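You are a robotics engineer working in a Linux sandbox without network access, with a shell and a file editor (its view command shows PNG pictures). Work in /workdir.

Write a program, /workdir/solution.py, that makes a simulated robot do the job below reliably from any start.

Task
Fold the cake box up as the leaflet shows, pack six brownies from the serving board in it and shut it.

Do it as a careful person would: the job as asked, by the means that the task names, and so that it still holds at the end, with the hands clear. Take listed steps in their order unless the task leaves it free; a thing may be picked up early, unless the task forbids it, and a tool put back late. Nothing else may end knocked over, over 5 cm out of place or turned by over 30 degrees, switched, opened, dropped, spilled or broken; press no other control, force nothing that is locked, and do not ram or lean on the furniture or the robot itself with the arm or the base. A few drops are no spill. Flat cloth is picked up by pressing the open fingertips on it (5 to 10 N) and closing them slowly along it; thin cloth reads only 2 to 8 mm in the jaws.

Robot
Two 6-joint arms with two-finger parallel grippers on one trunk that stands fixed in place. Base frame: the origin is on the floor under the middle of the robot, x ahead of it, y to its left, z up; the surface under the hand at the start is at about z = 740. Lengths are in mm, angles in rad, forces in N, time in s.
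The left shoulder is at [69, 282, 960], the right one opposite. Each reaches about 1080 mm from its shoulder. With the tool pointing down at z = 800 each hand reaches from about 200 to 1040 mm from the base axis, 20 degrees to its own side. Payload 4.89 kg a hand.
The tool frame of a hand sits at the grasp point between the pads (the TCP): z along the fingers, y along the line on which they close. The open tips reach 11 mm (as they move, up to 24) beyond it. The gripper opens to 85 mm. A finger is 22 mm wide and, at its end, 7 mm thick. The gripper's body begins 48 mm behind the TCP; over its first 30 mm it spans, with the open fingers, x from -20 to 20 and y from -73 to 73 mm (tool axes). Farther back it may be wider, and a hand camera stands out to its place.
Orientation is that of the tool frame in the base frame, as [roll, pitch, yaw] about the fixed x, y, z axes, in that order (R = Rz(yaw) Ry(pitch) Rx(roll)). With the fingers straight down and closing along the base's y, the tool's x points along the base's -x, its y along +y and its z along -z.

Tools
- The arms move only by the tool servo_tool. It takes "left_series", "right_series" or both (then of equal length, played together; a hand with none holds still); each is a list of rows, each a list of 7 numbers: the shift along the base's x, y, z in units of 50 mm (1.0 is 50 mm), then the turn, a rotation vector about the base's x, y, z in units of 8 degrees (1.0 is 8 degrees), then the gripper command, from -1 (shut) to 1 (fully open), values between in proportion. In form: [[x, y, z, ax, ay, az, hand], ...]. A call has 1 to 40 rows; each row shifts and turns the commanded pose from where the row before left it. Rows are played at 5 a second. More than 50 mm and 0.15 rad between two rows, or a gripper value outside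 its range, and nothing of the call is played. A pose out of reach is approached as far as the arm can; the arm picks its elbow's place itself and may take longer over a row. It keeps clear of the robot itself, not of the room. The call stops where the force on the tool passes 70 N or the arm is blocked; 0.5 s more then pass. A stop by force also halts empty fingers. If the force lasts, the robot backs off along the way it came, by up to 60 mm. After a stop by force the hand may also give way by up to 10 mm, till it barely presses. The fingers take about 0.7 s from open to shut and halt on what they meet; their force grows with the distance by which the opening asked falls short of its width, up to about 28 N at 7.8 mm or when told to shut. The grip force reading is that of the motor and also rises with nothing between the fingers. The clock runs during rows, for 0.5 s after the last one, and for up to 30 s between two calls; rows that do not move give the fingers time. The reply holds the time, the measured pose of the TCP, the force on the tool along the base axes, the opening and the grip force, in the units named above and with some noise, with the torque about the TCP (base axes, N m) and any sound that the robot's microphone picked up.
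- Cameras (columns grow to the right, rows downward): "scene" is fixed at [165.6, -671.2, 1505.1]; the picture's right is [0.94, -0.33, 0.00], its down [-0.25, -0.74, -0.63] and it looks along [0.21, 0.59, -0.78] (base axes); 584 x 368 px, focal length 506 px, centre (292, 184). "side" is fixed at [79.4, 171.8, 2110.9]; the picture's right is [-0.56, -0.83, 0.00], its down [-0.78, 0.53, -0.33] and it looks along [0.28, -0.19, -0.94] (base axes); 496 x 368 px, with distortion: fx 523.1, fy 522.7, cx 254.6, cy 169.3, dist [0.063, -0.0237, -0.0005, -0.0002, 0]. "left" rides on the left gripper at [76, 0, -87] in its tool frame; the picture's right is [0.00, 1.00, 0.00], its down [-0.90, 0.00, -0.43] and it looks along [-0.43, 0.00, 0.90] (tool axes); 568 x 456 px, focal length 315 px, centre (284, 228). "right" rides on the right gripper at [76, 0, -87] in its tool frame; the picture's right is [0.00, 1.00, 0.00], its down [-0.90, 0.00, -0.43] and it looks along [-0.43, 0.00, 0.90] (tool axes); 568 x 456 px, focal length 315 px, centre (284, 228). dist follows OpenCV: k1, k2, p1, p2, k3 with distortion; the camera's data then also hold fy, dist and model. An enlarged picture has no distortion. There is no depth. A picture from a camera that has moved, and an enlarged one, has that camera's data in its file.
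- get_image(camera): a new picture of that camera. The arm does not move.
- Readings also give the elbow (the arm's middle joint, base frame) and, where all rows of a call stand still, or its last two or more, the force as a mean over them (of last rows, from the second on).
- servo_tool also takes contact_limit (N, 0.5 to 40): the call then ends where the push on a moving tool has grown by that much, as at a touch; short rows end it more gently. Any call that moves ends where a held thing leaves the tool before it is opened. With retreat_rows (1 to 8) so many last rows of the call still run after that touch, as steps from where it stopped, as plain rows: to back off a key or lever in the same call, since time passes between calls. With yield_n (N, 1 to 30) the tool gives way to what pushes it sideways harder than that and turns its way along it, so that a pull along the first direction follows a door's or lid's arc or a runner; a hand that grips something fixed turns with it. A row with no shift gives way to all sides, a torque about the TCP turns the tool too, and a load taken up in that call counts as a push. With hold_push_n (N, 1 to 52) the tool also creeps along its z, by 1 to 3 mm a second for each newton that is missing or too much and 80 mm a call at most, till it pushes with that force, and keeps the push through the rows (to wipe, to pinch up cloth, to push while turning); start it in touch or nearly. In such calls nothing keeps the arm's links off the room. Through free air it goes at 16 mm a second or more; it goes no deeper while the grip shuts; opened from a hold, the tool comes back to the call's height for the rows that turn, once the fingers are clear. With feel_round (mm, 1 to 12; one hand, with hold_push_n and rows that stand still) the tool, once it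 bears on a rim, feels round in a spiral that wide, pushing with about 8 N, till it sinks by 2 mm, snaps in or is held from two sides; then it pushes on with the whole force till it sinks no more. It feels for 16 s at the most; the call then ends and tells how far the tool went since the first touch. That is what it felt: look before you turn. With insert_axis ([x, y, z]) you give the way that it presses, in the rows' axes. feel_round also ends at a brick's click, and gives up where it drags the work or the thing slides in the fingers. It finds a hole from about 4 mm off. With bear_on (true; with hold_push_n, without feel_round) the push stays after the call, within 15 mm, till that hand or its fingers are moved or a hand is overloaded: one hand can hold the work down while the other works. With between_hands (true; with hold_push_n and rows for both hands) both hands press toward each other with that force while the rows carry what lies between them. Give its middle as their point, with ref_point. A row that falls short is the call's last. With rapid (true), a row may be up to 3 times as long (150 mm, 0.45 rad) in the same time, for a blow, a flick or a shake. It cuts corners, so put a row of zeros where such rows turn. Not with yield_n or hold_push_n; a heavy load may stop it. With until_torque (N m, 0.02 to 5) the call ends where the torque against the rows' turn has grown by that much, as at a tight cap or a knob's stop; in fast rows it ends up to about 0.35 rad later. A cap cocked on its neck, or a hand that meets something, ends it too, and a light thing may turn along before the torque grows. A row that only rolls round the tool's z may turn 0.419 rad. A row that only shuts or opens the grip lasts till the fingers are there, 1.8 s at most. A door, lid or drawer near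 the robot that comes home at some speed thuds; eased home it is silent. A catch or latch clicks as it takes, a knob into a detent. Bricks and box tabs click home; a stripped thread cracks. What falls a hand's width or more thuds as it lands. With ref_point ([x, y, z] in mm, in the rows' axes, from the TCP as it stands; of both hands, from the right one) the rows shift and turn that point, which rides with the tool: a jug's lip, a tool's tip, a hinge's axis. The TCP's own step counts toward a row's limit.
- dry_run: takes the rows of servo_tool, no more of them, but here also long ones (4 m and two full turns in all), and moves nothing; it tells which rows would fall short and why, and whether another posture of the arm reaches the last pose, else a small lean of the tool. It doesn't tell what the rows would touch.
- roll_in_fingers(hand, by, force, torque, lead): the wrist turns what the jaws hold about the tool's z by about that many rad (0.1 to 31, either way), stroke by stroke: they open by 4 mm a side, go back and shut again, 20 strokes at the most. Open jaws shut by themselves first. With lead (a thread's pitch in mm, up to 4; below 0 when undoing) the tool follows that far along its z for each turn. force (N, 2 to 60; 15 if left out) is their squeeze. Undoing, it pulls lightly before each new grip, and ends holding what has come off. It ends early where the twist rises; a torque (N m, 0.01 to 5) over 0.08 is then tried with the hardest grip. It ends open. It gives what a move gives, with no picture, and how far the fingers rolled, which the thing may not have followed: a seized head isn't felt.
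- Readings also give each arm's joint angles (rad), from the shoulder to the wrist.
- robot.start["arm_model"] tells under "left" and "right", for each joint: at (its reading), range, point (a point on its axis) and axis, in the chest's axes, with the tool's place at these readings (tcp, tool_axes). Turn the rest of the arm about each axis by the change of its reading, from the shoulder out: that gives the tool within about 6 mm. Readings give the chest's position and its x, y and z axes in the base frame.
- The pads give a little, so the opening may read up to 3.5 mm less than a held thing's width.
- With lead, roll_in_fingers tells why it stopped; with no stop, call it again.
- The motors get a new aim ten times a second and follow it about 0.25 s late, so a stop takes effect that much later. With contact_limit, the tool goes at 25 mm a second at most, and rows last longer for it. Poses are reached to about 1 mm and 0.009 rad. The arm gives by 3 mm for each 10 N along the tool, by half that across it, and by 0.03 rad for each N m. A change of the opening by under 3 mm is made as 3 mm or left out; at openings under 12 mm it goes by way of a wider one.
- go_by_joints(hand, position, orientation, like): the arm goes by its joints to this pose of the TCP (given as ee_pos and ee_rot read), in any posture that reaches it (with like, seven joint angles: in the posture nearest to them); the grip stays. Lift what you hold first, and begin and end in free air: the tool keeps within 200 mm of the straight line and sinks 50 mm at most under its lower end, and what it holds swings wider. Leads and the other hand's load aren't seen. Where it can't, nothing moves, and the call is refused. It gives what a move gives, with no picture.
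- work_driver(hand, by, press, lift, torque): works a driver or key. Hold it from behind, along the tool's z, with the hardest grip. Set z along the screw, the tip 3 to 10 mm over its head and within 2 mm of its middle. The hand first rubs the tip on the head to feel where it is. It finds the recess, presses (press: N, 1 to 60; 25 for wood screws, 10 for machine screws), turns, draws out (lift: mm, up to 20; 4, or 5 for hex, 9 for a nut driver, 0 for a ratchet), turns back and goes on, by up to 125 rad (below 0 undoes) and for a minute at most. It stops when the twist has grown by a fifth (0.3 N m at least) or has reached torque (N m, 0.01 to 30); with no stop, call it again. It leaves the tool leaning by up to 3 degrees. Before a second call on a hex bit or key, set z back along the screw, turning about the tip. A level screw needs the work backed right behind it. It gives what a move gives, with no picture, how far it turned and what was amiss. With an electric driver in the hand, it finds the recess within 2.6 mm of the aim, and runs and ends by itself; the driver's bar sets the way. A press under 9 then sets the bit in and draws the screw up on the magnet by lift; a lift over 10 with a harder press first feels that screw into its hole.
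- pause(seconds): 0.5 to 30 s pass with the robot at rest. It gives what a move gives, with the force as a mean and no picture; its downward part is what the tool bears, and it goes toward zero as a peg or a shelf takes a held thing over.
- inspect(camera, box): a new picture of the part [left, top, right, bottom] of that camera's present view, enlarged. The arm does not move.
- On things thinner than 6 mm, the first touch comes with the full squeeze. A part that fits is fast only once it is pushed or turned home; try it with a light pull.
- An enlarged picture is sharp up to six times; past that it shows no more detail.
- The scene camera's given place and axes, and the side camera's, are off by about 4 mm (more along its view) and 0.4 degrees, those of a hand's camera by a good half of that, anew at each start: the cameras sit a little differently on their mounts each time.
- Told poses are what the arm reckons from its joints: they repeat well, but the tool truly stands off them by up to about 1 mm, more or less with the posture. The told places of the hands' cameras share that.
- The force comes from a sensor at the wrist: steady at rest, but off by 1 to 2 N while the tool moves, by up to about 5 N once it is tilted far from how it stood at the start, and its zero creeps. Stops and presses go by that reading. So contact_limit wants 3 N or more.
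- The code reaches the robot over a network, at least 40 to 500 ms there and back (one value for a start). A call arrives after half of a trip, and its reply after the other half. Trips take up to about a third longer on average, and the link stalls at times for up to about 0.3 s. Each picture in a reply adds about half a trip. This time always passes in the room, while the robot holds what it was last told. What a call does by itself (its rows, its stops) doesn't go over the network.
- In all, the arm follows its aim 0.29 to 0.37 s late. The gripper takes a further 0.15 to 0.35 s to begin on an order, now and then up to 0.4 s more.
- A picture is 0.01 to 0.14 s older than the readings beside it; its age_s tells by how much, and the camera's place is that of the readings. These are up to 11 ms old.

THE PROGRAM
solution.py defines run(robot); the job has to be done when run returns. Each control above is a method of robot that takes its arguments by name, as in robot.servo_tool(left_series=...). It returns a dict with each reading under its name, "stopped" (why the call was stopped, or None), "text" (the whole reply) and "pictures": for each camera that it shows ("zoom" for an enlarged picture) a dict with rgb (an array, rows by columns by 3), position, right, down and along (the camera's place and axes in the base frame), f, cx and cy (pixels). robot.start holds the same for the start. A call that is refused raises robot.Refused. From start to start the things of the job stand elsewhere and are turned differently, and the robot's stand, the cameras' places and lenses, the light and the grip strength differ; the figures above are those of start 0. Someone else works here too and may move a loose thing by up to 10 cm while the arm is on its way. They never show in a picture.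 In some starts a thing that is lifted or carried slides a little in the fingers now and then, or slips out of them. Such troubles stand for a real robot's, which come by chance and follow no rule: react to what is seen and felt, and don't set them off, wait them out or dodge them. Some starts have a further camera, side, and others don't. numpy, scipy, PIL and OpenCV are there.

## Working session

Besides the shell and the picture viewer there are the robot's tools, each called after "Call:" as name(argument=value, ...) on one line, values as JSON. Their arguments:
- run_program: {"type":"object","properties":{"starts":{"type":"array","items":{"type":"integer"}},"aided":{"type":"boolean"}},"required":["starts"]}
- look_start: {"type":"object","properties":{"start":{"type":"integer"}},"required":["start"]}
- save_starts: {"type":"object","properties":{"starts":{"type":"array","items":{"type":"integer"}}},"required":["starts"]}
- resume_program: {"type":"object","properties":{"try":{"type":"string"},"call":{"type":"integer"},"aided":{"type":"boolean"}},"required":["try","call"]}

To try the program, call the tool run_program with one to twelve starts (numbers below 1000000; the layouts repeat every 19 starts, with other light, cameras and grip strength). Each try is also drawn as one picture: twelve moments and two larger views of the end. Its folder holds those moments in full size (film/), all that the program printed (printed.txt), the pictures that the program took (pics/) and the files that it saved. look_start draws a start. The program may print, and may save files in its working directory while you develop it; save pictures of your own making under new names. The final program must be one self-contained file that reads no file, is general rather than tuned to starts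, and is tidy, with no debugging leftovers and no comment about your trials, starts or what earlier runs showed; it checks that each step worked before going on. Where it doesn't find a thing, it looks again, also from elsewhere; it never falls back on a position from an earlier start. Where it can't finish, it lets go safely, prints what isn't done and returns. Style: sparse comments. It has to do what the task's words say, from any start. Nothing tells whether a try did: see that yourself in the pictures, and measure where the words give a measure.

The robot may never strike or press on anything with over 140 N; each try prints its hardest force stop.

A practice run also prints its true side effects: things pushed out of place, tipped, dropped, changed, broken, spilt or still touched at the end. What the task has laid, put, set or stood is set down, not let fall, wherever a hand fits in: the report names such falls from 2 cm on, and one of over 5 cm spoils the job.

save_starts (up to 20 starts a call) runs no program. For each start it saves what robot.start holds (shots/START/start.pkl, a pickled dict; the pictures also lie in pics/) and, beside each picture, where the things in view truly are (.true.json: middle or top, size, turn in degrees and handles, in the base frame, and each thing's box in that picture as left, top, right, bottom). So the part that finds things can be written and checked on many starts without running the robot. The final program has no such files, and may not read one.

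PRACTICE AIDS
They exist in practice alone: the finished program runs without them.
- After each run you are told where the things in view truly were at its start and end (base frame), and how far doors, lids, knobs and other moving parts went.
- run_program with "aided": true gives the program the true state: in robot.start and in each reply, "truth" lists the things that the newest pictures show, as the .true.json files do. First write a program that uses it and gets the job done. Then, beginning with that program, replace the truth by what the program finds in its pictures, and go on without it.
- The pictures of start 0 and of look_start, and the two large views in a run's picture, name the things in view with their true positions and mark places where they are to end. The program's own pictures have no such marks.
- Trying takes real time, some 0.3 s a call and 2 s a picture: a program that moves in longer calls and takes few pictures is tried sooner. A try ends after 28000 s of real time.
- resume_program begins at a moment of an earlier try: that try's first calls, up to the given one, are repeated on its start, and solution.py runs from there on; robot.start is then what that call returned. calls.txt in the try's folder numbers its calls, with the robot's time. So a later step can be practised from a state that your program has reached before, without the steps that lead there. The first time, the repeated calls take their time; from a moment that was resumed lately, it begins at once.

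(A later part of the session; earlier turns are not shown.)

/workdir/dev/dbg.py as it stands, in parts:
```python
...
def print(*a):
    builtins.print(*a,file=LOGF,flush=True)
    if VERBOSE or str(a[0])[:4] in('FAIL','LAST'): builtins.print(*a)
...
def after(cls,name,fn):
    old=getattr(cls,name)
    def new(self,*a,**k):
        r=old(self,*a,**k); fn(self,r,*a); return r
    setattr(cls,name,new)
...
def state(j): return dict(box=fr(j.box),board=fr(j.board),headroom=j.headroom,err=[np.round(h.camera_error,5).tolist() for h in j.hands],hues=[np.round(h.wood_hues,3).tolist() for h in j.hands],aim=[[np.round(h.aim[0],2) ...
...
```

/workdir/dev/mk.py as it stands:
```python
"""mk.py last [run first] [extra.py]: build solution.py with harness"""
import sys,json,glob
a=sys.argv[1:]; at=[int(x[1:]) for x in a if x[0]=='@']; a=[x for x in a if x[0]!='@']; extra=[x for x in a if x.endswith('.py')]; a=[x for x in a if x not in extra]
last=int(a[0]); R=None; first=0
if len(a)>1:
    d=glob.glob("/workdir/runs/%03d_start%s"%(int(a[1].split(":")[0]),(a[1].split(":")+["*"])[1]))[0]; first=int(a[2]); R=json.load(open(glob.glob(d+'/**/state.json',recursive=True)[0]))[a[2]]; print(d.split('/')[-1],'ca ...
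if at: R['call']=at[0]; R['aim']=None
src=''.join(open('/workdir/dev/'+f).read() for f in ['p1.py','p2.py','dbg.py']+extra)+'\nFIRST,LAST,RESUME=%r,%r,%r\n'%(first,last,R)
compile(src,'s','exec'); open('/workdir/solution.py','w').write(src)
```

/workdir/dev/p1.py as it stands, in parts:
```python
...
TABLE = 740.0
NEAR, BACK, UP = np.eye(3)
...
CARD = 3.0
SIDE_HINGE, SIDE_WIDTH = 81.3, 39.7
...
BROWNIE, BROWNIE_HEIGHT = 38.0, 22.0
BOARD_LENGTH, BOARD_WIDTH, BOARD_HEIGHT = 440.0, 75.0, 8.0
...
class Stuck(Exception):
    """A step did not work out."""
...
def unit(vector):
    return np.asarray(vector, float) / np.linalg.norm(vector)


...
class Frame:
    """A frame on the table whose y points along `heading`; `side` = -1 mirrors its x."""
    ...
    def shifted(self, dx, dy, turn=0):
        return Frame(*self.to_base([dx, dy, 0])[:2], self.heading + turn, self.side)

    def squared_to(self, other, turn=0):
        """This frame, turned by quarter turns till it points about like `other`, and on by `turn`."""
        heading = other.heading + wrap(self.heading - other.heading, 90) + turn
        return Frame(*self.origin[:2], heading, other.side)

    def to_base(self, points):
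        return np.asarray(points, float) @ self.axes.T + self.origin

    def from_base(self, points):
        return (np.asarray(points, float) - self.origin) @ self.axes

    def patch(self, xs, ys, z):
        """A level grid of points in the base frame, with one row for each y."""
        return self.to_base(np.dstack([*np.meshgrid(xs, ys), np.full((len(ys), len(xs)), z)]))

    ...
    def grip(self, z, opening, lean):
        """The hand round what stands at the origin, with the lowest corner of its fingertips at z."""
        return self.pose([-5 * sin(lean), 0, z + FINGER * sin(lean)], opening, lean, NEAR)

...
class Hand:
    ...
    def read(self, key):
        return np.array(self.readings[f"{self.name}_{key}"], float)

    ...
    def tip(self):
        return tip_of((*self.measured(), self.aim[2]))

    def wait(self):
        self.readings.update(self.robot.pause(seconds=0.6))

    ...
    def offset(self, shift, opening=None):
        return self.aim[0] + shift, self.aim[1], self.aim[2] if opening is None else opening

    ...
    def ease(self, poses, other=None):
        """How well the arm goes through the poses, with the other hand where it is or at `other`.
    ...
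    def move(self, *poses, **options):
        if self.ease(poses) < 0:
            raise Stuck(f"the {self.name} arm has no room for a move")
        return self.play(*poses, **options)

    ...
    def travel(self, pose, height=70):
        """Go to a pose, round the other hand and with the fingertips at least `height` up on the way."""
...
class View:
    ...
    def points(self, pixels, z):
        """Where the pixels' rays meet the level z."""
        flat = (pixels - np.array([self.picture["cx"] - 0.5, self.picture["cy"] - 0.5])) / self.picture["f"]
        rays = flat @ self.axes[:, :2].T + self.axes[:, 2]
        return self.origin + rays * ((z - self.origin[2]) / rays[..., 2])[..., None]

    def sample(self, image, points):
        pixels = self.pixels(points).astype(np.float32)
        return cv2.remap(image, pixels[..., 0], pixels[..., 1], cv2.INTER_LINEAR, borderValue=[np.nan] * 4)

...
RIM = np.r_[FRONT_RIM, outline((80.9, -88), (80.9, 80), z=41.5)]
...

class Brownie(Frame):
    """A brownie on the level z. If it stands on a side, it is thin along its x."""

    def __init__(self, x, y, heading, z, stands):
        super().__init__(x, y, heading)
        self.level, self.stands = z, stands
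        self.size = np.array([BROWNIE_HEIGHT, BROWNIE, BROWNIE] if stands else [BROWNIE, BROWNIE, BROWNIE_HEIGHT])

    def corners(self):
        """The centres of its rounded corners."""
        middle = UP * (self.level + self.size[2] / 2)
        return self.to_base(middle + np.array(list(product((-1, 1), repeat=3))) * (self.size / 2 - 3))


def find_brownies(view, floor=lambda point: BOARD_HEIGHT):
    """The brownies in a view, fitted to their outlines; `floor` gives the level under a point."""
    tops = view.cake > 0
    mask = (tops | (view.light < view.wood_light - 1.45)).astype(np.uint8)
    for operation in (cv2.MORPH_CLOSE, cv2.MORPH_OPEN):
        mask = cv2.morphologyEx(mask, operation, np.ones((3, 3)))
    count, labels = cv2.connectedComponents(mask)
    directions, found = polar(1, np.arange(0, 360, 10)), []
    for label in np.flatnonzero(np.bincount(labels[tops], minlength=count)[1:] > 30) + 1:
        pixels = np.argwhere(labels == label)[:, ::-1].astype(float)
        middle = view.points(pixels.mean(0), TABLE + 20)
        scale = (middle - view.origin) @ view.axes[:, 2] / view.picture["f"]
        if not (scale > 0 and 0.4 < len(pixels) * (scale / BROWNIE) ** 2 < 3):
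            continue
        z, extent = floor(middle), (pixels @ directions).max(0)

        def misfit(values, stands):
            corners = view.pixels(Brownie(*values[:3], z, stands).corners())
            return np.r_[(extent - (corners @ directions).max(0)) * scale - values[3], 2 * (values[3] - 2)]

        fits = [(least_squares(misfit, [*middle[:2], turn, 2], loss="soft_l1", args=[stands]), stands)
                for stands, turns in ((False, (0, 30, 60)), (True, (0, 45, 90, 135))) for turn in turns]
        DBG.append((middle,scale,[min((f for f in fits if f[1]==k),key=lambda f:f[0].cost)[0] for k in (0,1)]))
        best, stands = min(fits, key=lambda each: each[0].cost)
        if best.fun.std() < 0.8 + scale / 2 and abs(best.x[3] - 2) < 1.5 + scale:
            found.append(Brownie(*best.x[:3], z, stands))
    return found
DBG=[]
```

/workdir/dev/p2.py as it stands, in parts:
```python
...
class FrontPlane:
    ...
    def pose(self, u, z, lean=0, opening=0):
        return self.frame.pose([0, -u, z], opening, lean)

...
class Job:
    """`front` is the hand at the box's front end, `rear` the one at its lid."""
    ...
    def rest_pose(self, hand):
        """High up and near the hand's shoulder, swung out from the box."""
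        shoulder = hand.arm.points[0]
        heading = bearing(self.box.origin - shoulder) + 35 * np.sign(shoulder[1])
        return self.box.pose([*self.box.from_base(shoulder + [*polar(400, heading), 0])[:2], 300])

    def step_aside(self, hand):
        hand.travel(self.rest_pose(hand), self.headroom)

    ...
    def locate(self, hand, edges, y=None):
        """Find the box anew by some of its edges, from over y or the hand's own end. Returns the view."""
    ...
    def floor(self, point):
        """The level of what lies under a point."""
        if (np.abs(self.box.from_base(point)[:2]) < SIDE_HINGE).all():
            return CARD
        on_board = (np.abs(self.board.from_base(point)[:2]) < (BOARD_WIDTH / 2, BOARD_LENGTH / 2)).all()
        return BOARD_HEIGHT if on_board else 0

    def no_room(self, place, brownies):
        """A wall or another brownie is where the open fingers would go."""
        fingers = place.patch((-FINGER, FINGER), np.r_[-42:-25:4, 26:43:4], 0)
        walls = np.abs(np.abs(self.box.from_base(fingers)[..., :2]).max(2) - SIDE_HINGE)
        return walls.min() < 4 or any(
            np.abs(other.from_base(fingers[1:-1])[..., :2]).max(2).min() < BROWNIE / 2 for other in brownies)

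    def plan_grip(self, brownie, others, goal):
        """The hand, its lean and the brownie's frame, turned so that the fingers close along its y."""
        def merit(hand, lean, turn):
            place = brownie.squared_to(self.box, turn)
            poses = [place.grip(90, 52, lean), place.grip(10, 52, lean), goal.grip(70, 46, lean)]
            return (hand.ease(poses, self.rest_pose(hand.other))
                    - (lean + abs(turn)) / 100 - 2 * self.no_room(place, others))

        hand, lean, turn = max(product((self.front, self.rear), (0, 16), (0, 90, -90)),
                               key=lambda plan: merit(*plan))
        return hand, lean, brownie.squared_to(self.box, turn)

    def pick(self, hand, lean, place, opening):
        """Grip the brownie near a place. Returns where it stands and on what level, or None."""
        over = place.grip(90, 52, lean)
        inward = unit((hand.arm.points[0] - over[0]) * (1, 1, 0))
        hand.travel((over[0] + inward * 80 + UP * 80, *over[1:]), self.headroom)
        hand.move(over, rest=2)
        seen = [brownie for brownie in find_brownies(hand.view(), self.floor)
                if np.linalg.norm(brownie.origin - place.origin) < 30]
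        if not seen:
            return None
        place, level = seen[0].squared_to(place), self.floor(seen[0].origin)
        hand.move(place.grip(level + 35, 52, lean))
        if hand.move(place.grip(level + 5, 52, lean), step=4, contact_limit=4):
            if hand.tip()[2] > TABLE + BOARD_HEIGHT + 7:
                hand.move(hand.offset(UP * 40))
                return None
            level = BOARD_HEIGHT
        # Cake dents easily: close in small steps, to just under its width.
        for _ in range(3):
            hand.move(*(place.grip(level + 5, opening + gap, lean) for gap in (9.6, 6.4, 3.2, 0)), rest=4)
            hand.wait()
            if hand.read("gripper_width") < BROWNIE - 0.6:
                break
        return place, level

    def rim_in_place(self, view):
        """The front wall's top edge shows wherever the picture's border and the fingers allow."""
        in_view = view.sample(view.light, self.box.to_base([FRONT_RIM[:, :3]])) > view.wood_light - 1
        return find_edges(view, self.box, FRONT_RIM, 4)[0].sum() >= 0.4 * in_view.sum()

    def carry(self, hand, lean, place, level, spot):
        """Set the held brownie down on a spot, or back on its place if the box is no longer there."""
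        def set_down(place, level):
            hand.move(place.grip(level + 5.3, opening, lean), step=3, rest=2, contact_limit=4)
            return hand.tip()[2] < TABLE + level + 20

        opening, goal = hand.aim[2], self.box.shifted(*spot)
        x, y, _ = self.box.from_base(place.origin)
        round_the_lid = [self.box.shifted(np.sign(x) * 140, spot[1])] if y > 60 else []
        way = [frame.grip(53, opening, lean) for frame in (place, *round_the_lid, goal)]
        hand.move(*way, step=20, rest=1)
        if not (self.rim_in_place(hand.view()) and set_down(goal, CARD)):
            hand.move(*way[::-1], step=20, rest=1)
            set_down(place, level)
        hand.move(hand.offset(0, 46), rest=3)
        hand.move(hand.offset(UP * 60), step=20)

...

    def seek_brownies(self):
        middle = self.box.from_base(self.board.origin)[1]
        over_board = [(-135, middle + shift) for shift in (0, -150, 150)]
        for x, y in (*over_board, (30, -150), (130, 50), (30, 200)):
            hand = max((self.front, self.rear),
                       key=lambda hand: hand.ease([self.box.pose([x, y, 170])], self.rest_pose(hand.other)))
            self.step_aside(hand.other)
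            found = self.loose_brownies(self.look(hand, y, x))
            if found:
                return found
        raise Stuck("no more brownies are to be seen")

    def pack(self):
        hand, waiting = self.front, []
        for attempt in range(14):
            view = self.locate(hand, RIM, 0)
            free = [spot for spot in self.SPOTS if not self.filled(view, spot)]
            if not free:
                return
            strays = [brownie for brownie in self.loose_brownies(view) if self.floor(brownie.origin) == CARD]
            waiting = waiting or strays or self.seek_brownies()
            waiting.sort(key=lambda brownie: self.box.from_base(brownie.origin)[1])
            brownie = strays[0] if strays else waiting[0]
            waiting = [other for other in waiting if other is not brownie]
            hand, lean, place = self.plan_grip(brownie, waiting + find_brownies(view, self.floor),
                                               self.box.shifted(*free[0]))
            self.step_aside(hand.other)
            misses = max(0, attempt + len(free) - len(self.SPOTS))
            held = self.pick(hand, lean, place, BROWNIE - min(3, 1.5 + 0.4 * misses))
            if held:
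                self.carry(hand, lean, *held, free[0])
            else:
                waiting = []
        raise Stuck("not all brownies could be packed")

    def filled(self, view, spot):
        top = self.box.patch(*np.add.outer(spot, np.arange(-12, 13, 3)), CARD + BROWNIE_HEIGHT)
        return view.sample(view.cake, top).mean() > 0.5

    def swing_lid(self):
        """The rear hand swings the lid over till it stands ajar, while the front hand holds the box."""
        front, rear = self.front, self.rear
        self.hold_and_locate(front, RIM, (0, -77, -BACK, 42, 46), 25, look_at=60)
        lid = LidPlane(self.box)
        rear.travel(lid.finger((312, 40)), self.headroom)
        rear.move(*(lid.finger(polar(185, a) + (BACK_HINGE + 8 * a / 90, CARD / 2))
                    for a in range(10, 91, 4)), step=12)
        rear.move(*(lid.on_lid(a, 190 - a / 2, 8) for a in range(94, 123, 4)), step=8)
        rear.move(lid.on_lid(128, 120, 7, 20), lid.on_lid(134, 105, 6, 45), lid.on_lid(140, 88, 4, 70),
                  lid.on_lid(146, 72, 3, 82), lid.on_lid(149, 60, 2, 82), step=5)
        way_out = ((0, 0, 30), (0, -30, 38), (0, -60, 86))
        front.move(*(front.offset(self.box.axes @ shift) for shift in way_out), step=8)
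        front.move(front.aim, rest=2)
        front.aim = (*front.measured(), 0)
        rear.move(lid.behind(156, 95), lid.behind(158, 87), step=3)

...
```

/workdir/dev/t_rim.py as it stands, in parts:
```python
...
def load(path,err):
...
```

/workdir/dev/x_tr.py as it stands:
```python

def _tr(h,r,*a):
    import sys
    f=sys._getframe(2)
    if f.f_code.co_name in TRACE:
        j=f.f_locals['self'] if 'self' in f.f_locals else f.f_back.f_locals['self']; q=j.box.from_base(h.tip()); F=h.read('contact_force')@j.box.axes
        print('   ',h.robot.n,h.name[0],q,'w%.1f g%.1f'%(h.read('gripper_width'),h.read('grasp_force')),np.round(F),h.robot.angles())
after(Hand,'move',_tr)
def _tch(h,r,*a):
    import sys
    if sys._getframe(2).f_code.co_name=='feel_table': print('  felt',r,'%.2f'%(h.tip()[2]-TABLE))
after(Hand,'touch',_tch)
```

View /tmp/m.png

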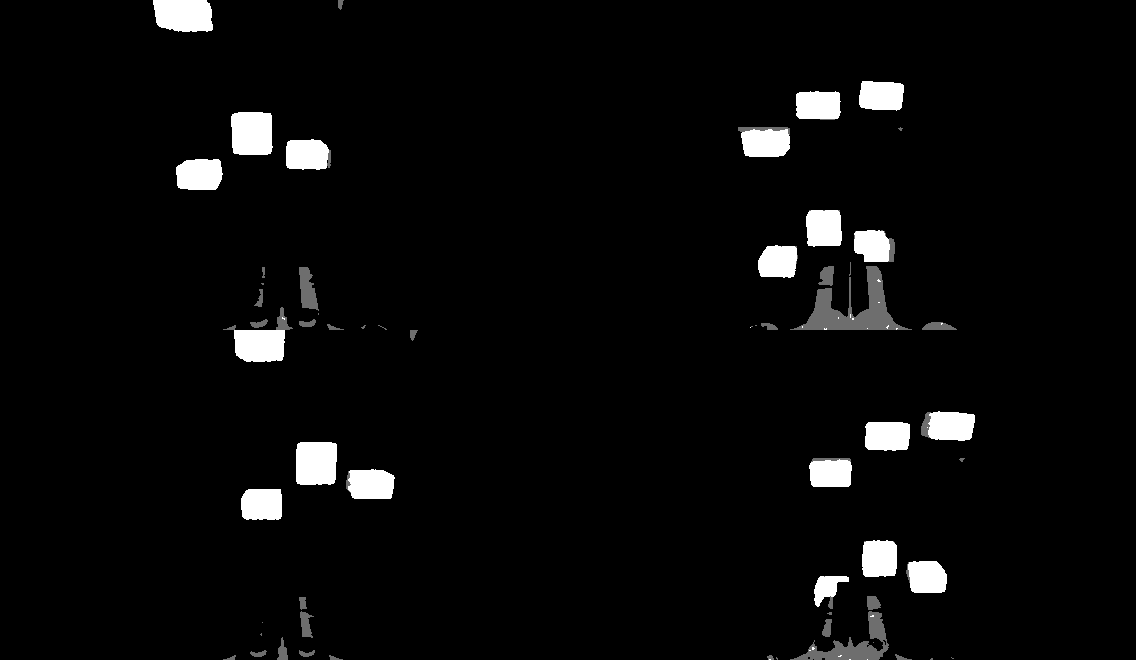

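```bash
cd /workdir/dev; python - <<'E'
s=open('p1.py').read()
old=s[s.index('class Brownie(Frame):'):s.index('def find_brownies(')]
new='''class Brownie(Frame):
    """A brownie on some level. If it stands on a side, it is thin along its x."""

    def __init__(self, x, y, heading, level, stands=False):
        super().__init__(x, y, heading)
        self.level, self.stands = level, stands
        self.size = np.roll([BROWNIE, BROWNIE, BROWNIE_HEIGHT], 1 if stands else 0)

    def corners(self):
        """The centres of its rounded corners."""
        middle = UP * (self.level + self.size[2] / 2)
        return self.to_base(middle + np.array(list(product((-1, 1), repeat=3))) * (self.size / 2 - 3))

    def share_seen(self, view):
        """How much of its top's middle looks like cake in a view."""
        xs, ys = (np.linspace(7 - half, half - 7, 9) for half in self.size[:2] / 2)
        return view.sample(view.cake, self.patch(xs, ys, self.level + self.size[2])).mean()


'''
s=s.replace(old,new)
import re
s=re.sub(r'        DBG.append.*\n','',s).replace('DBG=[]\n','')
open('p1.py','w').write(s)

s=open('p2.py').read()
old=s[s.index('    def plan_grip('):s.index('    def rim_in_place(')]
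new='''    def plan_grip(self, brownie, others, goal):
        """The hand, its lean and the brownie's frame, turned so that the fingers close along its y."""
        def merit(hand, lean, turn):
            place = brownie.squared_to(self.box, turn)
            poses = [place.grip(90, 52, lean), place.grip(10, 52, lean), goal.grip(70, 46, lean)]
            thin_way = brownie.stands and abs(place.axes[:, 1] @ brownie.axes[:, 0]) > 0.5
            return (hand.ease(poses, self.rest_pose(hand.other))
                    - (lean + abs(turn)) / 100 - 2 * self.no_room(place, others) - 5 * thin_way)

        hand, lean, turn = max(product((self.front, self.rear), (0, 16), (0, 90, -90)),
                               key=lambda plan: merit(*plan))
        return hand, lean, brownie.squared_to(self.box, turn)

    def open_side(self, place):
        """1 if the place's x points away from the nearest wall, else -1."""
        local = [self.box.from_base(place.to_base(NEAR * x))[:2] for x in (-1, 1)]
        return 2 * np.abs(np.abs(local).max(1) - SIDE_HINGE).argmax() - 1

    def pick(self, hand, lean, place, brownie, opening):
        """Grip the brownie. Returns the grip's place and its height, or None."""
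        over = place.grip(90, 52, lean)
        inward = unit((hand.arm.points[0] - over[0]) * (1, 1, 0))
        hand.travel((over[0] + inward * 80 + UP * 80, *over[1:]), self.headroom)
        hand.move(over, rest=2)
        view = hand.view()
        seen = [other for other in find_brownies(view, self.floor)
                if other.stands == brownie.stands and np.linalg.norm(other.origin - brownie.origin) < 30]
        if seen:
            place, brownie = seen[0].squared_to(place), seen[0]
        elif not brownie.share_seen(view) > 0.9:
            return None
        if brownie.stands:
            place = place.shifted(4 * self.open_side(place), 0)
        depth = brownie.size[2] - 16
        z = brownie.level + depth
        hand.move(place.grip(max(z + 30, 50), 52, lean))
        if hand.move(place.grip(z, 52, lean), step=4, contact_limit=4):
            if hand.tip()[2] > TABLE + BOARD_HEIGHT + 7:
                hand.move(hand.offset(UP * 40))
                return None
            z = BOARD_HEIGHT + depth
        # Cake dents easily: close in small steps, to just under its width.
        for _ in range(3):
            hand.move(*(place.grip(z, opening + gap, lean) for gap in (9.6, 6.4, 3.2, 0)), rest=4)
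            hand.wait()
            if hand.read("gripper_width") < BROWNIE - 0.6:
                break
        return place, z

'''
s=s.replace(old,new)
old=s[s.index('    def carry('):s.index('    def seek_brownies(')]
new='''    def carry(self, hand, lean, place, z, spot):
        """Set the held brownie down on a spot, or back on its place if the spot is gone or blocked."""
        def set_down(place, z):
            hand.move(place.grip(z + 0.3, opening, lean), step=3, rest=2, contact_limit=4)
            return hand.tip()[2] < TABLE + z + 15

        opening, goal = hand.aim[2], self.box.shifted(*spot)
        way = [place, goal]
        if self.floor(place.origin) != CARD:
            # In over a side wall, clear of the lid and of the brownies packed before.
            way.insert(1, self.box.shifted(np.sign(self.box.from_base(place.origin)[0]) * 140, spot[1]))
        way = [frame.grip(53, opening, lean) for frame in way]
        hand.move(*way, step=20, rest=1)
        if not (self.rim_in_place(hand.view()) and set_down(goal, CARD + 5)):
            hand.move(*way[::-1], step=20, rest=1)
            set_down(place, z)
        hand.move(hand.offset(0, 46), rest=3)
        hand.move(hand.offset(UP * 60), step=20)

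    def lay_flat(self, hand, lean, place, vacant):
        """Stand the held brownie on the board and tip it over. Its top faces away from the wall it fell off."""
        opening, side = hand.aim[2], self.open_side(place)

        def at(out, z, opening=0):
            return Frame(*vacant.origin[:2], place.heading, place.side).shifted(out * side, 0).grip(z, opening, lean)

        hand.move(place.grip(69, opening, lean), at(26, 69, opening), step=20)
        hand.move(at(26, BOARD_HEIGHT + 21.3, opening), step=3, rest=2, contact_limit=4)
        hand.move(hand.offset(0, 46), rest=3)
        hand.move(at(26, 65, 46), at(52, 65), step=10, rest=3)
        hand.move(at(52, BOARD_HEIGHT + 30), at(14, BOARD_HEIGHT + 30), step=4, contact_limit=4)
        hand.move(hand.offset(UP * 50), step=20)

    def loose_brownies(self, view):
        """The brownies in a view that are neither flat on a spot in the box nor among other people's things."""
        def loose(brownie):
            x, y, _ = self.board.from_base(brownie.origin)
            gap = np.linalg.norm(self.box.from_base(brownie.origin)[:2] - np.array(self.SPOTS), axis=1).min()
            return abs(y) < BOARD_LENGTH / 2 + 110 and x > -130 and (gap > 9 or brownie.stands)

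        return list(filter(loose, find_brownies(view, self.floor)))

'''
s=s.replace(old,new)
old=s[s.index('    def pack('):s.index('    def swing_lid(')]
new='''    def pack(self):
        hand, waiting, vacant, misses = self.front, [], self.board, 0
        for attempt in range(20):
            view = self.locate(hand, RIM, (0, -30, 30)[misses % 3])
            strays = [brownie for brownie in self.loose_brownies(view) if brownie.level == CARD][:1]
            free = [spot for spot in self.SPOTS if not self.filled(view, spot) or any(
                np.linalg.norm(self.box.from_base(stray.origin)[:2] - spot) < 30 for stray in strays)]
            if not free:
                return
            waiting = waiting or strays or self.seek_brownies()
            waiting.sort(key=lambda brownie: self.box.from_base(brownie.origin)[1])
            brownie = (strays or waiting)[0]
            waiting = [other for other in waiting if other is not brownie]
            if brownie.level == BOARD_HEIGHT:
                vacant = brownie
            hand, lean, place = self.plan_grip(brownie, waiting + find_brownies(view, self.floor),
                                               self.box.shifted(*free[0]))
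            self.step_aside(hand.other)
            misses = max(0, attempt + len(free) - len(self.SPOTS))
            held = self.pick(hand, lean, place, brownie, BROWNIE - min(2.4, 1.5 + 0.3 * misses))
            if held and not brownie.stands:
                self.carry(hand, lean, *held, free[0])
                continue
            if held:
                self.lay_flat(hand, lean, held[0], vacant)
            waiting = []
        raise Stuck("not all brownies could be packed")

    def filled(self, view, spot):
        return Brownie(*self.box.to_base([*spot, 0])[:2], self.box.heading, CARD).share_seen(view) > 0.5

'''
s=s.replace(old,new)
s=s.replace("depth = brownie.size[2] - 16","depth = brownie.size[2] - 17")
open('p2.py','w').write(s)
E
cat > x_a.py <<'E'
VERBOSE=False
TRACE=['lay_flat']
DROPS=[(-81+14),None,(-81+2),None,None,(-81-3),None,None,(-81+8),None,None,(-81-12)]
_carry=Job.carry
def carry(self,hand,lean,place,z,spot):
    x=DROPS.pop(0) if DROPS else None
    if x is None: return _carry(self,hand,lean,place,z,spot)
    o=hand.aim[2]
    hand.move(place.grip(53,o,lean),self.box.shifted(-140,spot[1]).grip(53,o,lean),self.box.shifted(x,spot[1]).grip(53,o,lean),step=20,rest=2)
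    hand.move(hand.offset(0,46),rest=4); hand.move(hand.offset(UP*60)); print('  DROPPED',x,spot)
Job.carry=carry
after(Job,'locate',lambda j,r,*a:print('   br',[(*np.round(j.box.from_base(b['centre'])).astype(int).tolist(),b['tilt']) for b in j.robot.br]))
after(Job,'plan_grip',lambda j,r,b,*a:print('   stands',b.stands))
E
cd ..; python dev/mk.py 6 110:68 6 x_tr.py x_roll.py x_a.py
```

```text
110_start68 call 215
```

Call:
resume_program(try="110_start68", call=215, aided=true)

```text
start 68: the program ran to its end; ended at 1250 s after 352 calls; force stops 0; side effects: none; picture: runs/117_start68/film.png
truly, at the start (base frame, mm): cake box middle [423.0, -108.0, 741.0], turned -147.0 degrees; brownie middle [634.0, 181.0, 759.0], turned -83.0 degrees; cake box inside top [424.0, -109.0, 743.0], turned -147.0 degrees; brownie middle [664.0, -178.0, 759.0], turned -84.0 degrees; brownie middle [648.0, -35.0, 759.0], turned -81.0 degrees; brownie middle [649.0, 37.0, 759.0], turned -85.0 degrees; brownie middle [656.0, -107.0, 759.0], turned -88.0 degrees; brownie middle [642.0, 109.0, 759.0], turned -90.0 degrees; snowman head middle [653.0, 413.0, 767.0], turned -90.0 degrees; cake box lid flap middle [590.0, -361.0, 741.0], turned to 0.0 degrees (shut 90.0, open 0.0); snowman body middle [653.0, 463.0, 766.0], turned -90.0 degrees; fence panel middle [705.0, 438.0, 766.0], turned -90.0 degrees; wafer roll middle [594.0, 485.0, 762.0], turned 0.0 degrees; fir tree middle [749.0, 438.0, 790.0], turned -90.0 degrees; cake box left lid wing middle [615.0, -232.0, 741.0], turned to 0.0 degrees (shut 90.0, open 0.0); cake box lid middle [537.0, -281.0, 741.0], turned to 0.0 degrees (shut 90.0, open 0.0)
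truly, at the end (base frame, mm): cake box middle [457.0, -5.0, 741.0], turned -175.0 degrees; brownie middle [408.0, 19.0, 754.0], turned -85.0 degrees; cake box inside top [457.0, -6.0, 743.0], turned -175.0 degrees; brownie middle [455.0, 24.0, 754.0], turned -84.0 degrees; brownie middle [499.0, 29.0, 754.0], turned -85.0 degrees; brownie middle [413.0, -39.0, 754.0], turned -85.0 degrees; brownie middle [656.0, -107.0, 759.0], turned -88.0 degrees; brownie middle [664.0, -178.0, 759.0], turned -84.0 degrees; cake box right side middle [375.0, -12.0, 761.0], turned to 88.7 degrees (shut 90.0, open 0.0); cake box right back ear middle [405.0, -96.0, 761.0], turned to 81.9 degrees (shut 90.0, open 0.0); cake box back wall middle [466.0, -107.0, 752.0], turned to 31.6 degrees (shut 90.0, open 0.0); cake box wall top middle [450.0, 79.0, 781.0], turned to 86.5 degrees (shut 90.0, open 0.0); cake box right front ear middle [392.0, 73.0, 761.0], turned to 89.5 degrees (shut 90.0, open 0.0); cake box inner wall middle [450.0, 75.0, 762.0], turned to 92.4 degrees (shut 90.0, open 0.0); cake box left back ear middle [524.0, -85.0, 761.0], turned to 82.7 degrees (shut 90.0, open 0.0); cake box front wall middle [449.0, 82.0, 761.0], turned to 89.2 degrees (shut 90.0, open 0.0)
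truly, parts that move: cake box lid flap turns from 90 (shut) to 0 (open) degrees: 0 at the start, 0 to 52.1 on the way, 52 at the end; cake box left lid wing turns from 90 (shut) to 0 (open) degrees: 0 at the start, 0 to 93.3 on the way, 93.3 at the end; cake box lid turns from 90 (shut) to 0 (open) degrees: 0 at the start, -0.7 to 0 on the way, -0.7 at the end; cake box right back ear turns from 90 (shut) to 0 (open) degrees: 81.9 at the start, 81.9 to 81.9 on the way, 81.9 at the end; cake box left back ear turns from 90 (shut) to 0 (open) degrees: 82.8 at the start, 82.7 to 82.8 on the way, 82.7 at the end; cake box back wall turns from 90 (shut) to 0 (open) degrees: 31.6 at the start, 31.6 to 31.6 on the way, 31.6 at the end; cake box right side turns from 90 (shut) to 0 (open) degrees: 88.7 at the start, 88.7 to 88.7 on the way, 88.7 at the end; cake box left side turns from 90 (shut) to 0 (open) degrees: 88.8 at the start, 88.8 to 88.8 on the way, 88.8 at the end
FAIL Stuck('not all brownies could be packed') call 567 bw=32 fw=89 inw=92 Lbe=83 Ls=89 Rbe=82 Rfe=90 Rs=89 wtop=86 [('pack', 1162)]
```

```bash
cd /workdir; d=$(ls -d runs/*/ | tail -1); echo $d; grep -v "^  loc\|rimcheck" $d/log.txt | sed 's/ fw=.*//' | cut -c1-170
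```

```text
runs/117_start68/
   br [(-194, -168, 19, 0), (-191, 192, 19, 0), (-189, 48, 19, 0), (-197, -24, 19, 0), (-190, 120, 19, 0), (-196, -96, 19, 0)]
  plan left 0 1 [-192.4 -168.1    0. ]
   stands False
  STOP 228 stopped in row 8 (left hand): the held thing left the tool; the commanded pose is now the measured one
  DROPPED -67 (46, -29)
   br [(-51, -29, 22, 90), (-191, 192, 19, 0), (-190, 48, 19, 0), (-197, -24, 19, 0), (-190, 119, 19, 0), (-196, -96, 19, 0)]
  plan left 0 1 [-51.4 -29.3   0. ]
   stands True
    245 l [-166.4 -168.4   68.8] w36.0 g0.3 [ 1. -0.  0.]
    246 l [-166.8 -168.    30. ] w36.0 g0.6 [ 1. -0. -0.]
    247 l [-166.8 -168.    30.9] w46.0 g0.1 [ 1. -0.  0.]
    248 l [-140.6 -167.3   65.1] w0.0 g20.4 [ 1. -0.  0.]
    249 l [-178.2 -167.9   38.2] w0.0 g14.3 [ 1. -0.  0.]
    250 l [-178.5 -168.    88.7] w0.0 g20.2 [ 1. -1.  0.]
   br [(-200, -168, 27, 90), (-191, 192, 19, 0), (-189, 48, 19, 0), (-197, -24, 19, 0), (-191, 119, 19, 0), (-196, -96, 19, 0)]
  plan left 0 2 [-198.3 -167.9    0. ]
   stands True
    264 l [-224.1 -167.7   68.9] w36.4 g0.9 [1. 0. 0.] inw=92 Ls=89 lidflap=52 wtop=86
    265 l [-224.2 -167.8   29.6] w36.4 g0.9 [ 1. -0. -0.] inw=92 Ls=89 lidflap=52 wtop=86
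    266 l [-224.2 -167.8   30.5] w46.4 g0.0 [ 1. -0.  0.] inw=92 Ls=89 lidflap=52 wtop=86
    267 l [-250.1 -168.4   65. ] w0.0 g19.0 [ 1. -0. -0.] inw=92 Ls=89 lidflap=52 wtop=86
    268 l [-211.9 -168.4   37.6] w0.0 g18.3 [-0.  0.  0.] inw=92 Ls=89 lidflap=52 wtop=86
    269 l [-211.7 -168.    88.2] w0.0 g18.3 [ 1. -1. -0.] inw=92 Ls=89 lidflap=52 wtop=86
   br [(-191, -167, 19, 180), (-192, 192, 19, 0), (-190, 48, 19, 0), (-198, -24, 19, 0), (-190, 119, 19, 0), (-196, -96, 19, 0)]
  plan left 0 1 [-188.7 -166.2    0. ]
   stands False
   br [(45, -28, 14, 180), (-191, 192, 19, 0), (-189, 48, 19, 0), (-197, -24, 19, 0), (-190, 119, 19, 0), (-196, -96, 19, 0)]
  plan left 0 -6 [-194.5  -95.8    0. ]
   stands False
  DROPPED -79 (0, -29)
   br [(45, -28, 14, 180), (-68, -29, 22, 90), (-190, 48, 19, 0), (-197, -24, 19, 0), (-190, 120, 19, 0), (-191, 192, 19, 0)]
  plan left 0 1 [-68.2 -29.1   0. ]
   stands True
    311 l [-168.1  -96.    67.9] w35.2 g1.0 [ 1. -0. -0.]
    312 l [-168.   -96.5   29. ] w35.2 g1.3 [ 1.  0. -0.] bw=32
    313 l [-168.   -96.5   30. ] w46.0 g0.0 [ 1. -0.  0.] bw=32
    314 l [-142.5  -96.4   64.8] w0.0 g19.7 [-0. -0. -0.]
    315 l [-180.3  -95.2   37.6] w0.0 g15.2 [ 2. -1. -0.]
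    316 l [-180.1  -96.1   87.5] w0.0 g20.4 [ 1. -1. -0.]
   br [(46, -28, 14, 180), (-202, -95, 27, 90), (-189, 48, 19, 0), (-197, -24, 19, 0), (-191, 119, 19, 0), (-191, 192, 19, 0)]
  plan left 0 -0 [-200.2  -95.4    0. ]
   stands True
    330 l [-226.2  -95.6   68.6] w36.4 g1.1 [ 1.  0. -0.] inw=92 Lbe=83 Ls=89 lid=-1 lidflap=52 Rlidwg=93 wtop=86
    331 l [-226.7  -95.3   29.2] w36.4 g0.9 [1. 0. 0.] inw=92 Lbe=83 Ls=89 lid=-1 lidflap=52 Rlidwg=93 wtop=86
    332 l [-226.7  -95.3   30.2] w46.0 g0.0 [1. 1. 0.] inw=92 Lbe=83 Ls=89 lid=-1 lidflap=52 Rlidwg=93 wtop=86
    333 l [-252.3  -95.6   64.5] w0.0 g20.0 [ 1. -1.  0.] inw=92 Lbe=83 Ls=89 lid=-1 lidflap=52 Rlidwg=93 wtop=86
    334 l [-214.5  -94.6   37.4] w0.0 g14.6 [ 0. -0.  0.] bw=32 inw=92 Lbe=83 Ls=89 lidflap=52 Rlidwg=93 wtop=86
    335 l [-213.8  -95.3   87.4] w0.0 g20.2 [ 1. -0. -0.] inw=92 Lbe=83 Ls=89 lid=-1 lidflap=52 Rlidwg=93 wtop=86
   br [(45, -28, 14, 180), (-193, -95, 27, 90), (-190, 48, 19, 0), (-197, -24, 19, 0), (-190, 120, 19, 0), (-191, 191, 19, 0)]
  plan left 0 0 [-191.6  -94.6    0. ]
   stands True
    349 l [-218.   -94.9   67.5] w36.0 g1.5 [ 1. -0.  0.]
    350 l [-218.   -95.4   28.6] w36.0 g1.0 [ 0. -0.  0.]
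    351 l [-218.   -95.4   29.6] w46.0 g0.1 [ 0. -0.  0.]
    352 l [-243.3  -96.    64.3] w0.0 g20.3 [ 1. -0. -0.]
    353 l [-205.6  -95.4   37.2] w0.0 g14.5 [ 0. -0.  0.] bw=32
    354 l [-205.5  -95.4   87.3] w0.0 g20.2 [ 0. -0. -0.]
   br [(45, -28, 14, 180), (-185, -94, 27, 90), (-190, 48, 19, 0), (-197, -24, 19, 0), (-190, 120, 19, 0), (-191, 192, 19, 0)]
  plan left 0 1 [-183.4  -93.9    0. ]
   stands True
    368 l [-209.3  -95.5   68. ] w36.0 g1.3 [ 0. -0. -0.]
    369 l [-209.   -95.4   28.6] w36.0 g0.9 [ 1. -0. -0.]
    370 l [-209.   -95.4   29.6] w46.0 g0.1 [ 0. -0.  0.]
    371 l [-235.3  -96.3   64.8] w0.0 g18.4 [ 0. -0.  0.]
    372 l [-197.4  -94.9   37.6] w0.0 g16.3 [ 0. -0.  0.]
    373 l [-197.   -95.    87.5] w0.0 g18.0 [ 1. -0. -1.]
   br [(46, -28, 14, 180), (-175, -93, 27, 90), (-189, 48, 19, 0), (-197, -24, 19, 0), (-190, 120, 19, 0), (-191, 192, 19, 0)]
  plan left 0 3 [-174.3  -93.2    0. ]
   stands True
    387 l [-199.5  -95.5   67.8] w36.0 g1.0 [1. 0. 0.]
    388 l [-200.3  -95.    28.6] w36.0 g1.3 [0. 0. 0.]
    389 l [-200.3  -95.    29.7] w45.6 g0.2 [1. 0. 1.]
    390 l [-225.9  -95.9   64.8] w0.0 g20.0 [ 1. -0. -0.]
    391 l [-187.5  -94.6   37.4] w0.0 g20.4 [ 0. -0. -0.]
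    392 l [-187.3  -94.4   87.3] w0.0 g20.4 [ 1.  1. -1.]
   br [(45, -28, 14, 180), (-170, -93, 27, 90), (-190, 48, 19, 0), (-197, -24, 19, 0), (-190, 120, 19, 0), (-191, 192, 19, 0)]
  plan left 0 4 [-167.9  -92.6    0. ]
   stands True
    406 l [-193.1  -95.3   68.7] w36.0 g0.9 [1. 0. 0.]
    407 l [-193.3  -95.2   29.3] w36.0 g1.0 [-0.  1.  0.]
    408 l [-193.3  -95.2   30.3] w46.0 g0.0 [-0.  0.  0.]
    409 l [-219.   -97.4   64.4] w0.0 g20.3 [1. 0. 0.]
    410 l [-181.   -94.8   37.5] w0.0 g19.8 [ 0. -0.  0.]
    411 l [-180.8  -95.1   87.4] w0.0 g19.9 [ 1.  0. -0.]
   br [(46, -28, 14, 180), (-168, -93, 27, 90), (-189, 48, 19, 0), (-197, -24, 19, 0), (-190, 120, 19, 0), (-191, 191, 19, 0)]
  plan left 0 5 [-167.2  -93.7    0. ]
   stands True
    425 l [-192.   -97.3   68.6] w35.2 g1.1 [ 0.  0. -0.]
    426 l [-192.3  -97.    29.3] w35.2 g1.6 [ 0. -0.  1.]
    427 l [-192.3  -96.9   30.3] w46.0 g0.0 [1. 0. 1.]
    428 l [-217.9  -99.2   65.1] w0.0 g20.5 [-0.  1. -0.]
    429 l [-180.7  -95.8   37.7] w0.0 g19.8 [-0. -0.  0.]
    430 l [-180.1  -95.8   87.3] w0.0 g20.0 [0. 0. 0.]
   br [(46, -28, 14, 180), (-168, -94, 27, 90), (-189, 48, 19, 0), (-197, -24, 19, 0), (-190, 120, 19, 0), (-191, 192, 19, 0)]
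  plan left 0 4 [-166.9  -94.2    0. ]
   stands True
    444 l [-191.9  -97.3   68.3] w36.0 g0.8 [1. 0. 0.]
    445 l [-192.2  -97.2   29. ] w36.0 g1.1 [ 1.  0. -1.]
    446 l [-192.1  -97.2   30. ] w46.0 g0.0 [ 1.  0. -1.]
    447 l [-217.5 -100.1   64.5] w0.0 g18.9 [ 1.  0. -0.]
    448 l [-180.7  -96.5   38.3] w0.0 g19.2 [ 0. -0.  0.]
    449 l [-180.3  -96.8   87.5] w0.0 g18.6 [ 1. -1.  0.]
   br [(45, -28, 14, 180), (-168, -95, 27, 90), (-190, 48, 19, 0), (-197, -24, 19, 0), (-190, 120, 19, 0), (-191, 192, 19, 0)]
  plan left 0 7 [-166.4  -95.2    0. ]
   stands True
    463 l [-192.4  -99.5   68.9] w36.0 g1.3 [ 1. -1. -0.]
    464 l [-192.8  -99.3   29.6] w36.0 g0.8 [1. 0. 1.]
    465 l [-192.8  -99.3   30.7] w45.6 g0.1 [1. 0. 1.]
    466 l [-218.3 -101.8   65.2] w0.0 g20.1 [ 1. -0.  0.]
    467 l [-180.8  -97.5   38.3] w0.0 g20.4 [ 1.  0. -0.]
    468 l [-180.2  -97.6   87.8] w0.0 g20.0 [ 1. -0. -1.]
   br [(46, -28, 14, 180), (-167, -96, 27, 90), (-189, 48, 19, 0), (-197, -24, 19, 0), (-190, 120, 19, 0), (-191, 192, 19, 0)]
  plan left 0 6 [-164.9  -96.3    0. ]
   stands True
  STOP 482 stopped in row 4 (left hand): the held thing left the tool; the commanded pose is now the measured one
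    482 l [-191.   -99.8   68.8] w35.2 g0.9 [ 1. -0.  0.]
    483 l [-191.   -99.6   29.6] w35.2 g1.2 [ 1. -0.  0.]
    484 l [-191.1  -99.5   30.6] w46.4 g0.0 [ 1. -0.  0.]
    485 l [-216.9 -103.1   65.2] w0.0 g18.7 [ 1. -0.  0.]
    486 l [-179.   -98.4   38.4] w0.0 g18.9 [ 1.  0. -0.]
    487 l [-179.   -98.2   88.1] w0.0 g18.9 [ 1. -0. -0.]
   br [(46, -28, 14, 180), (-138, -90, 15, 167), (-189, 48, 19, 0), (-197, -24, 19, 0), (-190, 120, 19, 0), (-191, 192, 19, 0)]
  plan left 0 8 [-138.3  -92.3    0. ]
   stands False
   br [(45, -28, 14, 180), (-2, -29, 14, 180), (-190, 48, 19, 0), (-197, -24, 19, 0), (-190, 120, 19, 0), (-191, 191, 19, 0)]
  plan left 0 -0 [-196.4  -24.5    0. ]
   stands False
   br [(45, -28, 14, 180), (-2, -29, 14, 180), (-46, -30, 14, 0), (-190, 48, 19, 0), (-190, 120, 19, 0), (-192, 191, 19, 0)]
  plan left 0 5 [-189.3   47.8    0. ]
   stands False
  STOP 529 stopped in row 8 (left hand): the held thing left the tool; the commanded pose is now the measured one
  DROPPED -84 (46, 31)
   br [(45, -28, 14, 180), (-2, -29, 14, 180), (-46, -30, 14, 0), (-69, 32, 22, 90), (-190, 120, 19, 0), (-191, 192, 19, 0)]
  plan left 0 -0 [-69.   31.2   0. ]
   stands True
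    544 l [-162.7   48.1   68.4] w36.0 g1.2 [ 0. -1. -0.] bw=32 inw=92 Lbe=83 Llidwg=93 Ls=89 lid=-1 wtop=86
    545 l [-162.6   48.    29.1] w36.0 g0.4 [ 1. -0. -0.] bw=32
    546 l [-162.7   47.9   30.1] w46.0 g0.0 [ 1. -0. -0.] bw=32
    547 l [-136.6   47.7   65.3] w0.0 g19.8 [ 1. -0. -1.] bw=32 inw=92 Lbe=83 Llidwg=93 Ls=89 lid=-1 wtop=86
    548 l [-174.7   47.6   38. ] w0.0 g19.9 [0. 0. 0.] bw=32 Lbe=83 Llidwg=93 Ls=89 lidflap=52 wtop=86
    549 l [-174.6   47.4   88.3] w0.0 g20.4 [ 1. -0. -0.] bw=32 Lbe=83 Llidwg=93 Ls=89 lidflap=52 wtop=86
   br [(45, -28, 14, 180), (-2, -29, 14, 180), (-46, -30, 14, 0), (-197, 49, 19, 0), (-190, 120, 19, 0), (-191, 192, 19, 0)]
  plan left 0 1 [-196.6   49.5    0. ]
   stands False
FAIL Stuck('not all brownies could be packed') call 567 bw=32
```

```bash
cd /workdir/dev; python - <<'E'
import json
st=json.load(open('../runs/110_start68/state.json'))['6']
print(st['arm']['left']['range'])
s=open('p2.py').read()
old=s[s.index('    def plan_grip('):s.index('    def open_side(')]
new='''    def plan_grip(self, brownie, others, goal):
        """The hand, its lean and the brownie's frame, turned so that the fingers close along its y."""
        def merit(hand, lean, turn):
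            place = brownie.squared_to(self.box, turn)
            poses = [place.grip(90, 52, lean), place.grip(10, 52, lean)]
            if brownie.stands:
                # Its top faces away from the wall that it fell off, and has to face the camera to end up.
                cost = 5 * abs(place.axes[:, 1] @ brownie.axes[:, 0]) - 0.3 * self.open_side(place)
            else:
                poses.append(goal.grip(70, 46, lean))
                cost = abs(turn) / 100 + 2 * self.no_room(place, others)
            return hand.ease(poses, self.rest_pose(hand.other)) - lean / 100 - cost

        hand, lean, turn = max(product((self.front, self.rear), (0, 16), (0, 90, -90, 180)),
                               key=lambda plan: merit(*plan))
        return hand, lean, brownie.squared_to(self.box, turn)

'''
s=s.replace(old,new)
old=s[s.index('    def lay_flat('):s.index('    def loose_brownies(')]
new='''    def lay_flat(self, hand, lean, place, vacant):
        """Set the held brownie on the board, turned so far that it settles on its broad face."""
        def way(turn):
            goal = Frame(*vacant.origin[:2], self.board.heading + turn, self.board.side)
            return [place.grip(69, opening, lean), goal.grip(69, opening, lean),
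                    *(goal.pose([0, 0, z], opening, lean - 55, NEAR) for z in (69, 20))]

        opening = hand.aim[2]
        *above, down = max(map(way, (90, -90)), key=hand.ease)
        hand.move(*above, step=20)
        hand.move(down, step=3, contact_limit=3)
        hand.move(hand.offset(0, 46), rest=3)
        hand.move(hand.offset(UP * 90), step=20)

'''
s=s.replace(old,new)
open('p2.py','w').write(s)
E
sed -i "s/print('   br',.*/print('   br',[(*np.round(j.box.from_base(b['centre'])).astype(int).tolist(),b['tilt']) for b in j.robot.br if b['tilt'] or j.box.from_base(b['centre'])[0]>-170]))/" x_a.py
cd ..; python dev/mk.py 6 110:68 6 x_tr.py x_roll.py x_a.py
```

```text
[[-2.96706, 2.96706], [-1.65806, 1.95477], [0.0, 0.0], [0.03491, 2.86234], [-1.15192, 4.76475], [-2.96706, 2.96706], [-3.05433, 3.05433]]
110_start68 call 215
```

Call:
resume_program(try="110_start68", call=215, aided=true)

```text
start 68: the program ran to its end; ended at 1015 s after 221 calls; force stops 0; side effects: none; picture: runs/118_start68/film.png
truly, at the start (base frame, mm): cake box middle [423.0, -108.0, 741.0], turned -147.0 degrees; brownie middle [634.0, 181.0, 759.0], turned -83.0 degrees; cake box inside top [424.0, -109.0, 743.0], turned -147.0 degrees; brownie middle [664.0, -178.0, 759.0], turned -84.0 degrees; brownie middle [648.0, -35.0, 759.0], turned -81.0 degrees; brownie middle [649.0, 37.0, 759.0], turned -85.0 degrees; brownie middle [656.0, -107.0, 759.0], turned -88.0 degrees; brownie middle [642.0, 109.0, 759.0], turned -90.0 degrees; snowman head middle [653.0, 413.0, 767.0], turned -90.0 degrees; cake box lid flap middle [590.0, -361.0, 741.0], turned to 0.0 degrees (shut 90.0, open 0.0); snowman body middle [653.0, 463.0, 766.0], turned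 -90.0 degrees; fence panel middle [705.0, 438.0, 766.0], turned -90.0 degrees; wafer roll middle [594.0, 485.0, 762.0], turned 0.0 degrees; fir tree middle [749.0, 438.0, 790.0], turned -90.0 degrees; cake box left lid wing middle [615.0, -232.0, 741.0], turned to 0.0 degrees (shut 90.0, open 0.0); cake box lid middle [537.0, -281.0, 741.0], turned to 0.0 degrees (shut 90.0, open 0.0)
truly, at the end (base frame, mm): cake box middle [457.0, -4.0, 741.0], turned -175.0 degrees; brownie middle [408.0, 19.0, 754.0], turned 5.0 degrees; cake box inside top [457.0, -6.0, 743.0], turned -175.0 degrees; brownie middle [454.0, 24.0, 754.0], turned 5.0 degrees; brownie middle [500.0, 28.0, 754.0], turned -85.0 degrees; brownie middle [505.0, -32.0, 754.0], turned -85.0 degrees; brownie middle [413.0, -40.0, 754.0], turned -85.0 degrees; brownie middle [459.0, -36.0, 754.0], turned -85.0 degrees; cake box lid flap middle [481.0, -265.0, 861.0], turned to 52.0 degrees (shut 90.0, open 0.0); cake box wall top middle [450.0, 79.0, 781.0], turned to 86.5 degrees (shut 90.0, open 0.0); cake box left back ear middle [524.0, -85.0, 761.0], turned to 82.7 degrees (shut 90.0, open 0.0); cake box right back ear middle [405.0, -96.0, 761.0], turned to 81.9 degrees (shut 90.0, open 0.0); cake box left side middle [539.0, 3.0, 761.0], turned to 88.8 degrees (shut 90.0, open 0.0); cake box right side middle [375.0, -12.0, 761.0], turned to 88.7 degrees (shut 90.0, open 0.0); cake box left lid wing middle [549.0, -181.0, 818.0], turned to 93.3 degrees (shut 90.0, open 0.0); cake box lid middle [474.0, -194.0, 804.0], turned to -0.7 degrees (shut 90.0, open 0.0)
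truly, parts that move: cake box lid flap turns from 90 (shut) to 0 (open) degrees: 0 at the start, 0 to 52.1 on the way, 52 at the end; cake box left lid wing turns from 90 (shut) to 0 (open) degrees: 0 at the start, 0 to 93.3 on the way, 93.3 at the end; cake box lid turns from 90 (shut) to 0 (open) degrees: 0 at the start, -0.7 to 0 on the way, -0.7 at the end; cake box right back ear turns from 90 (shut) to 0 (open) degrees: 81.9 at the start, 81.9 to 81.9 on the way, 81.9 at the end; cake box left back ear turns from 90 (shut) to 0 (open) degrees: 82.8 at the start, 82.7 to 82.8 on the way, 82.7 at the end; cake box back wall turns from 90 (shut) to 0 (open) degrees: 31.6 at the start, 31.6 to 31.6 on the way, 31.6 at the end; cake box right side turns from 90 (shut) to 0 (open) degrees: 88.7 at the start, 88.7 to 88.7 on the way, 88.7 at the end; cake box left side turns from 90 (shut) to 0 (open) degrees: 88.8 at the start, 88.8 to 88.8 on the way, 88.8 at the end
LAST 6 packing the brownies call 436 t1015 Lbe=83 Llidwg=93 Ls=89 lid=-1 lidflap=52 Rbe=82 Rs=89 wtop=86
```

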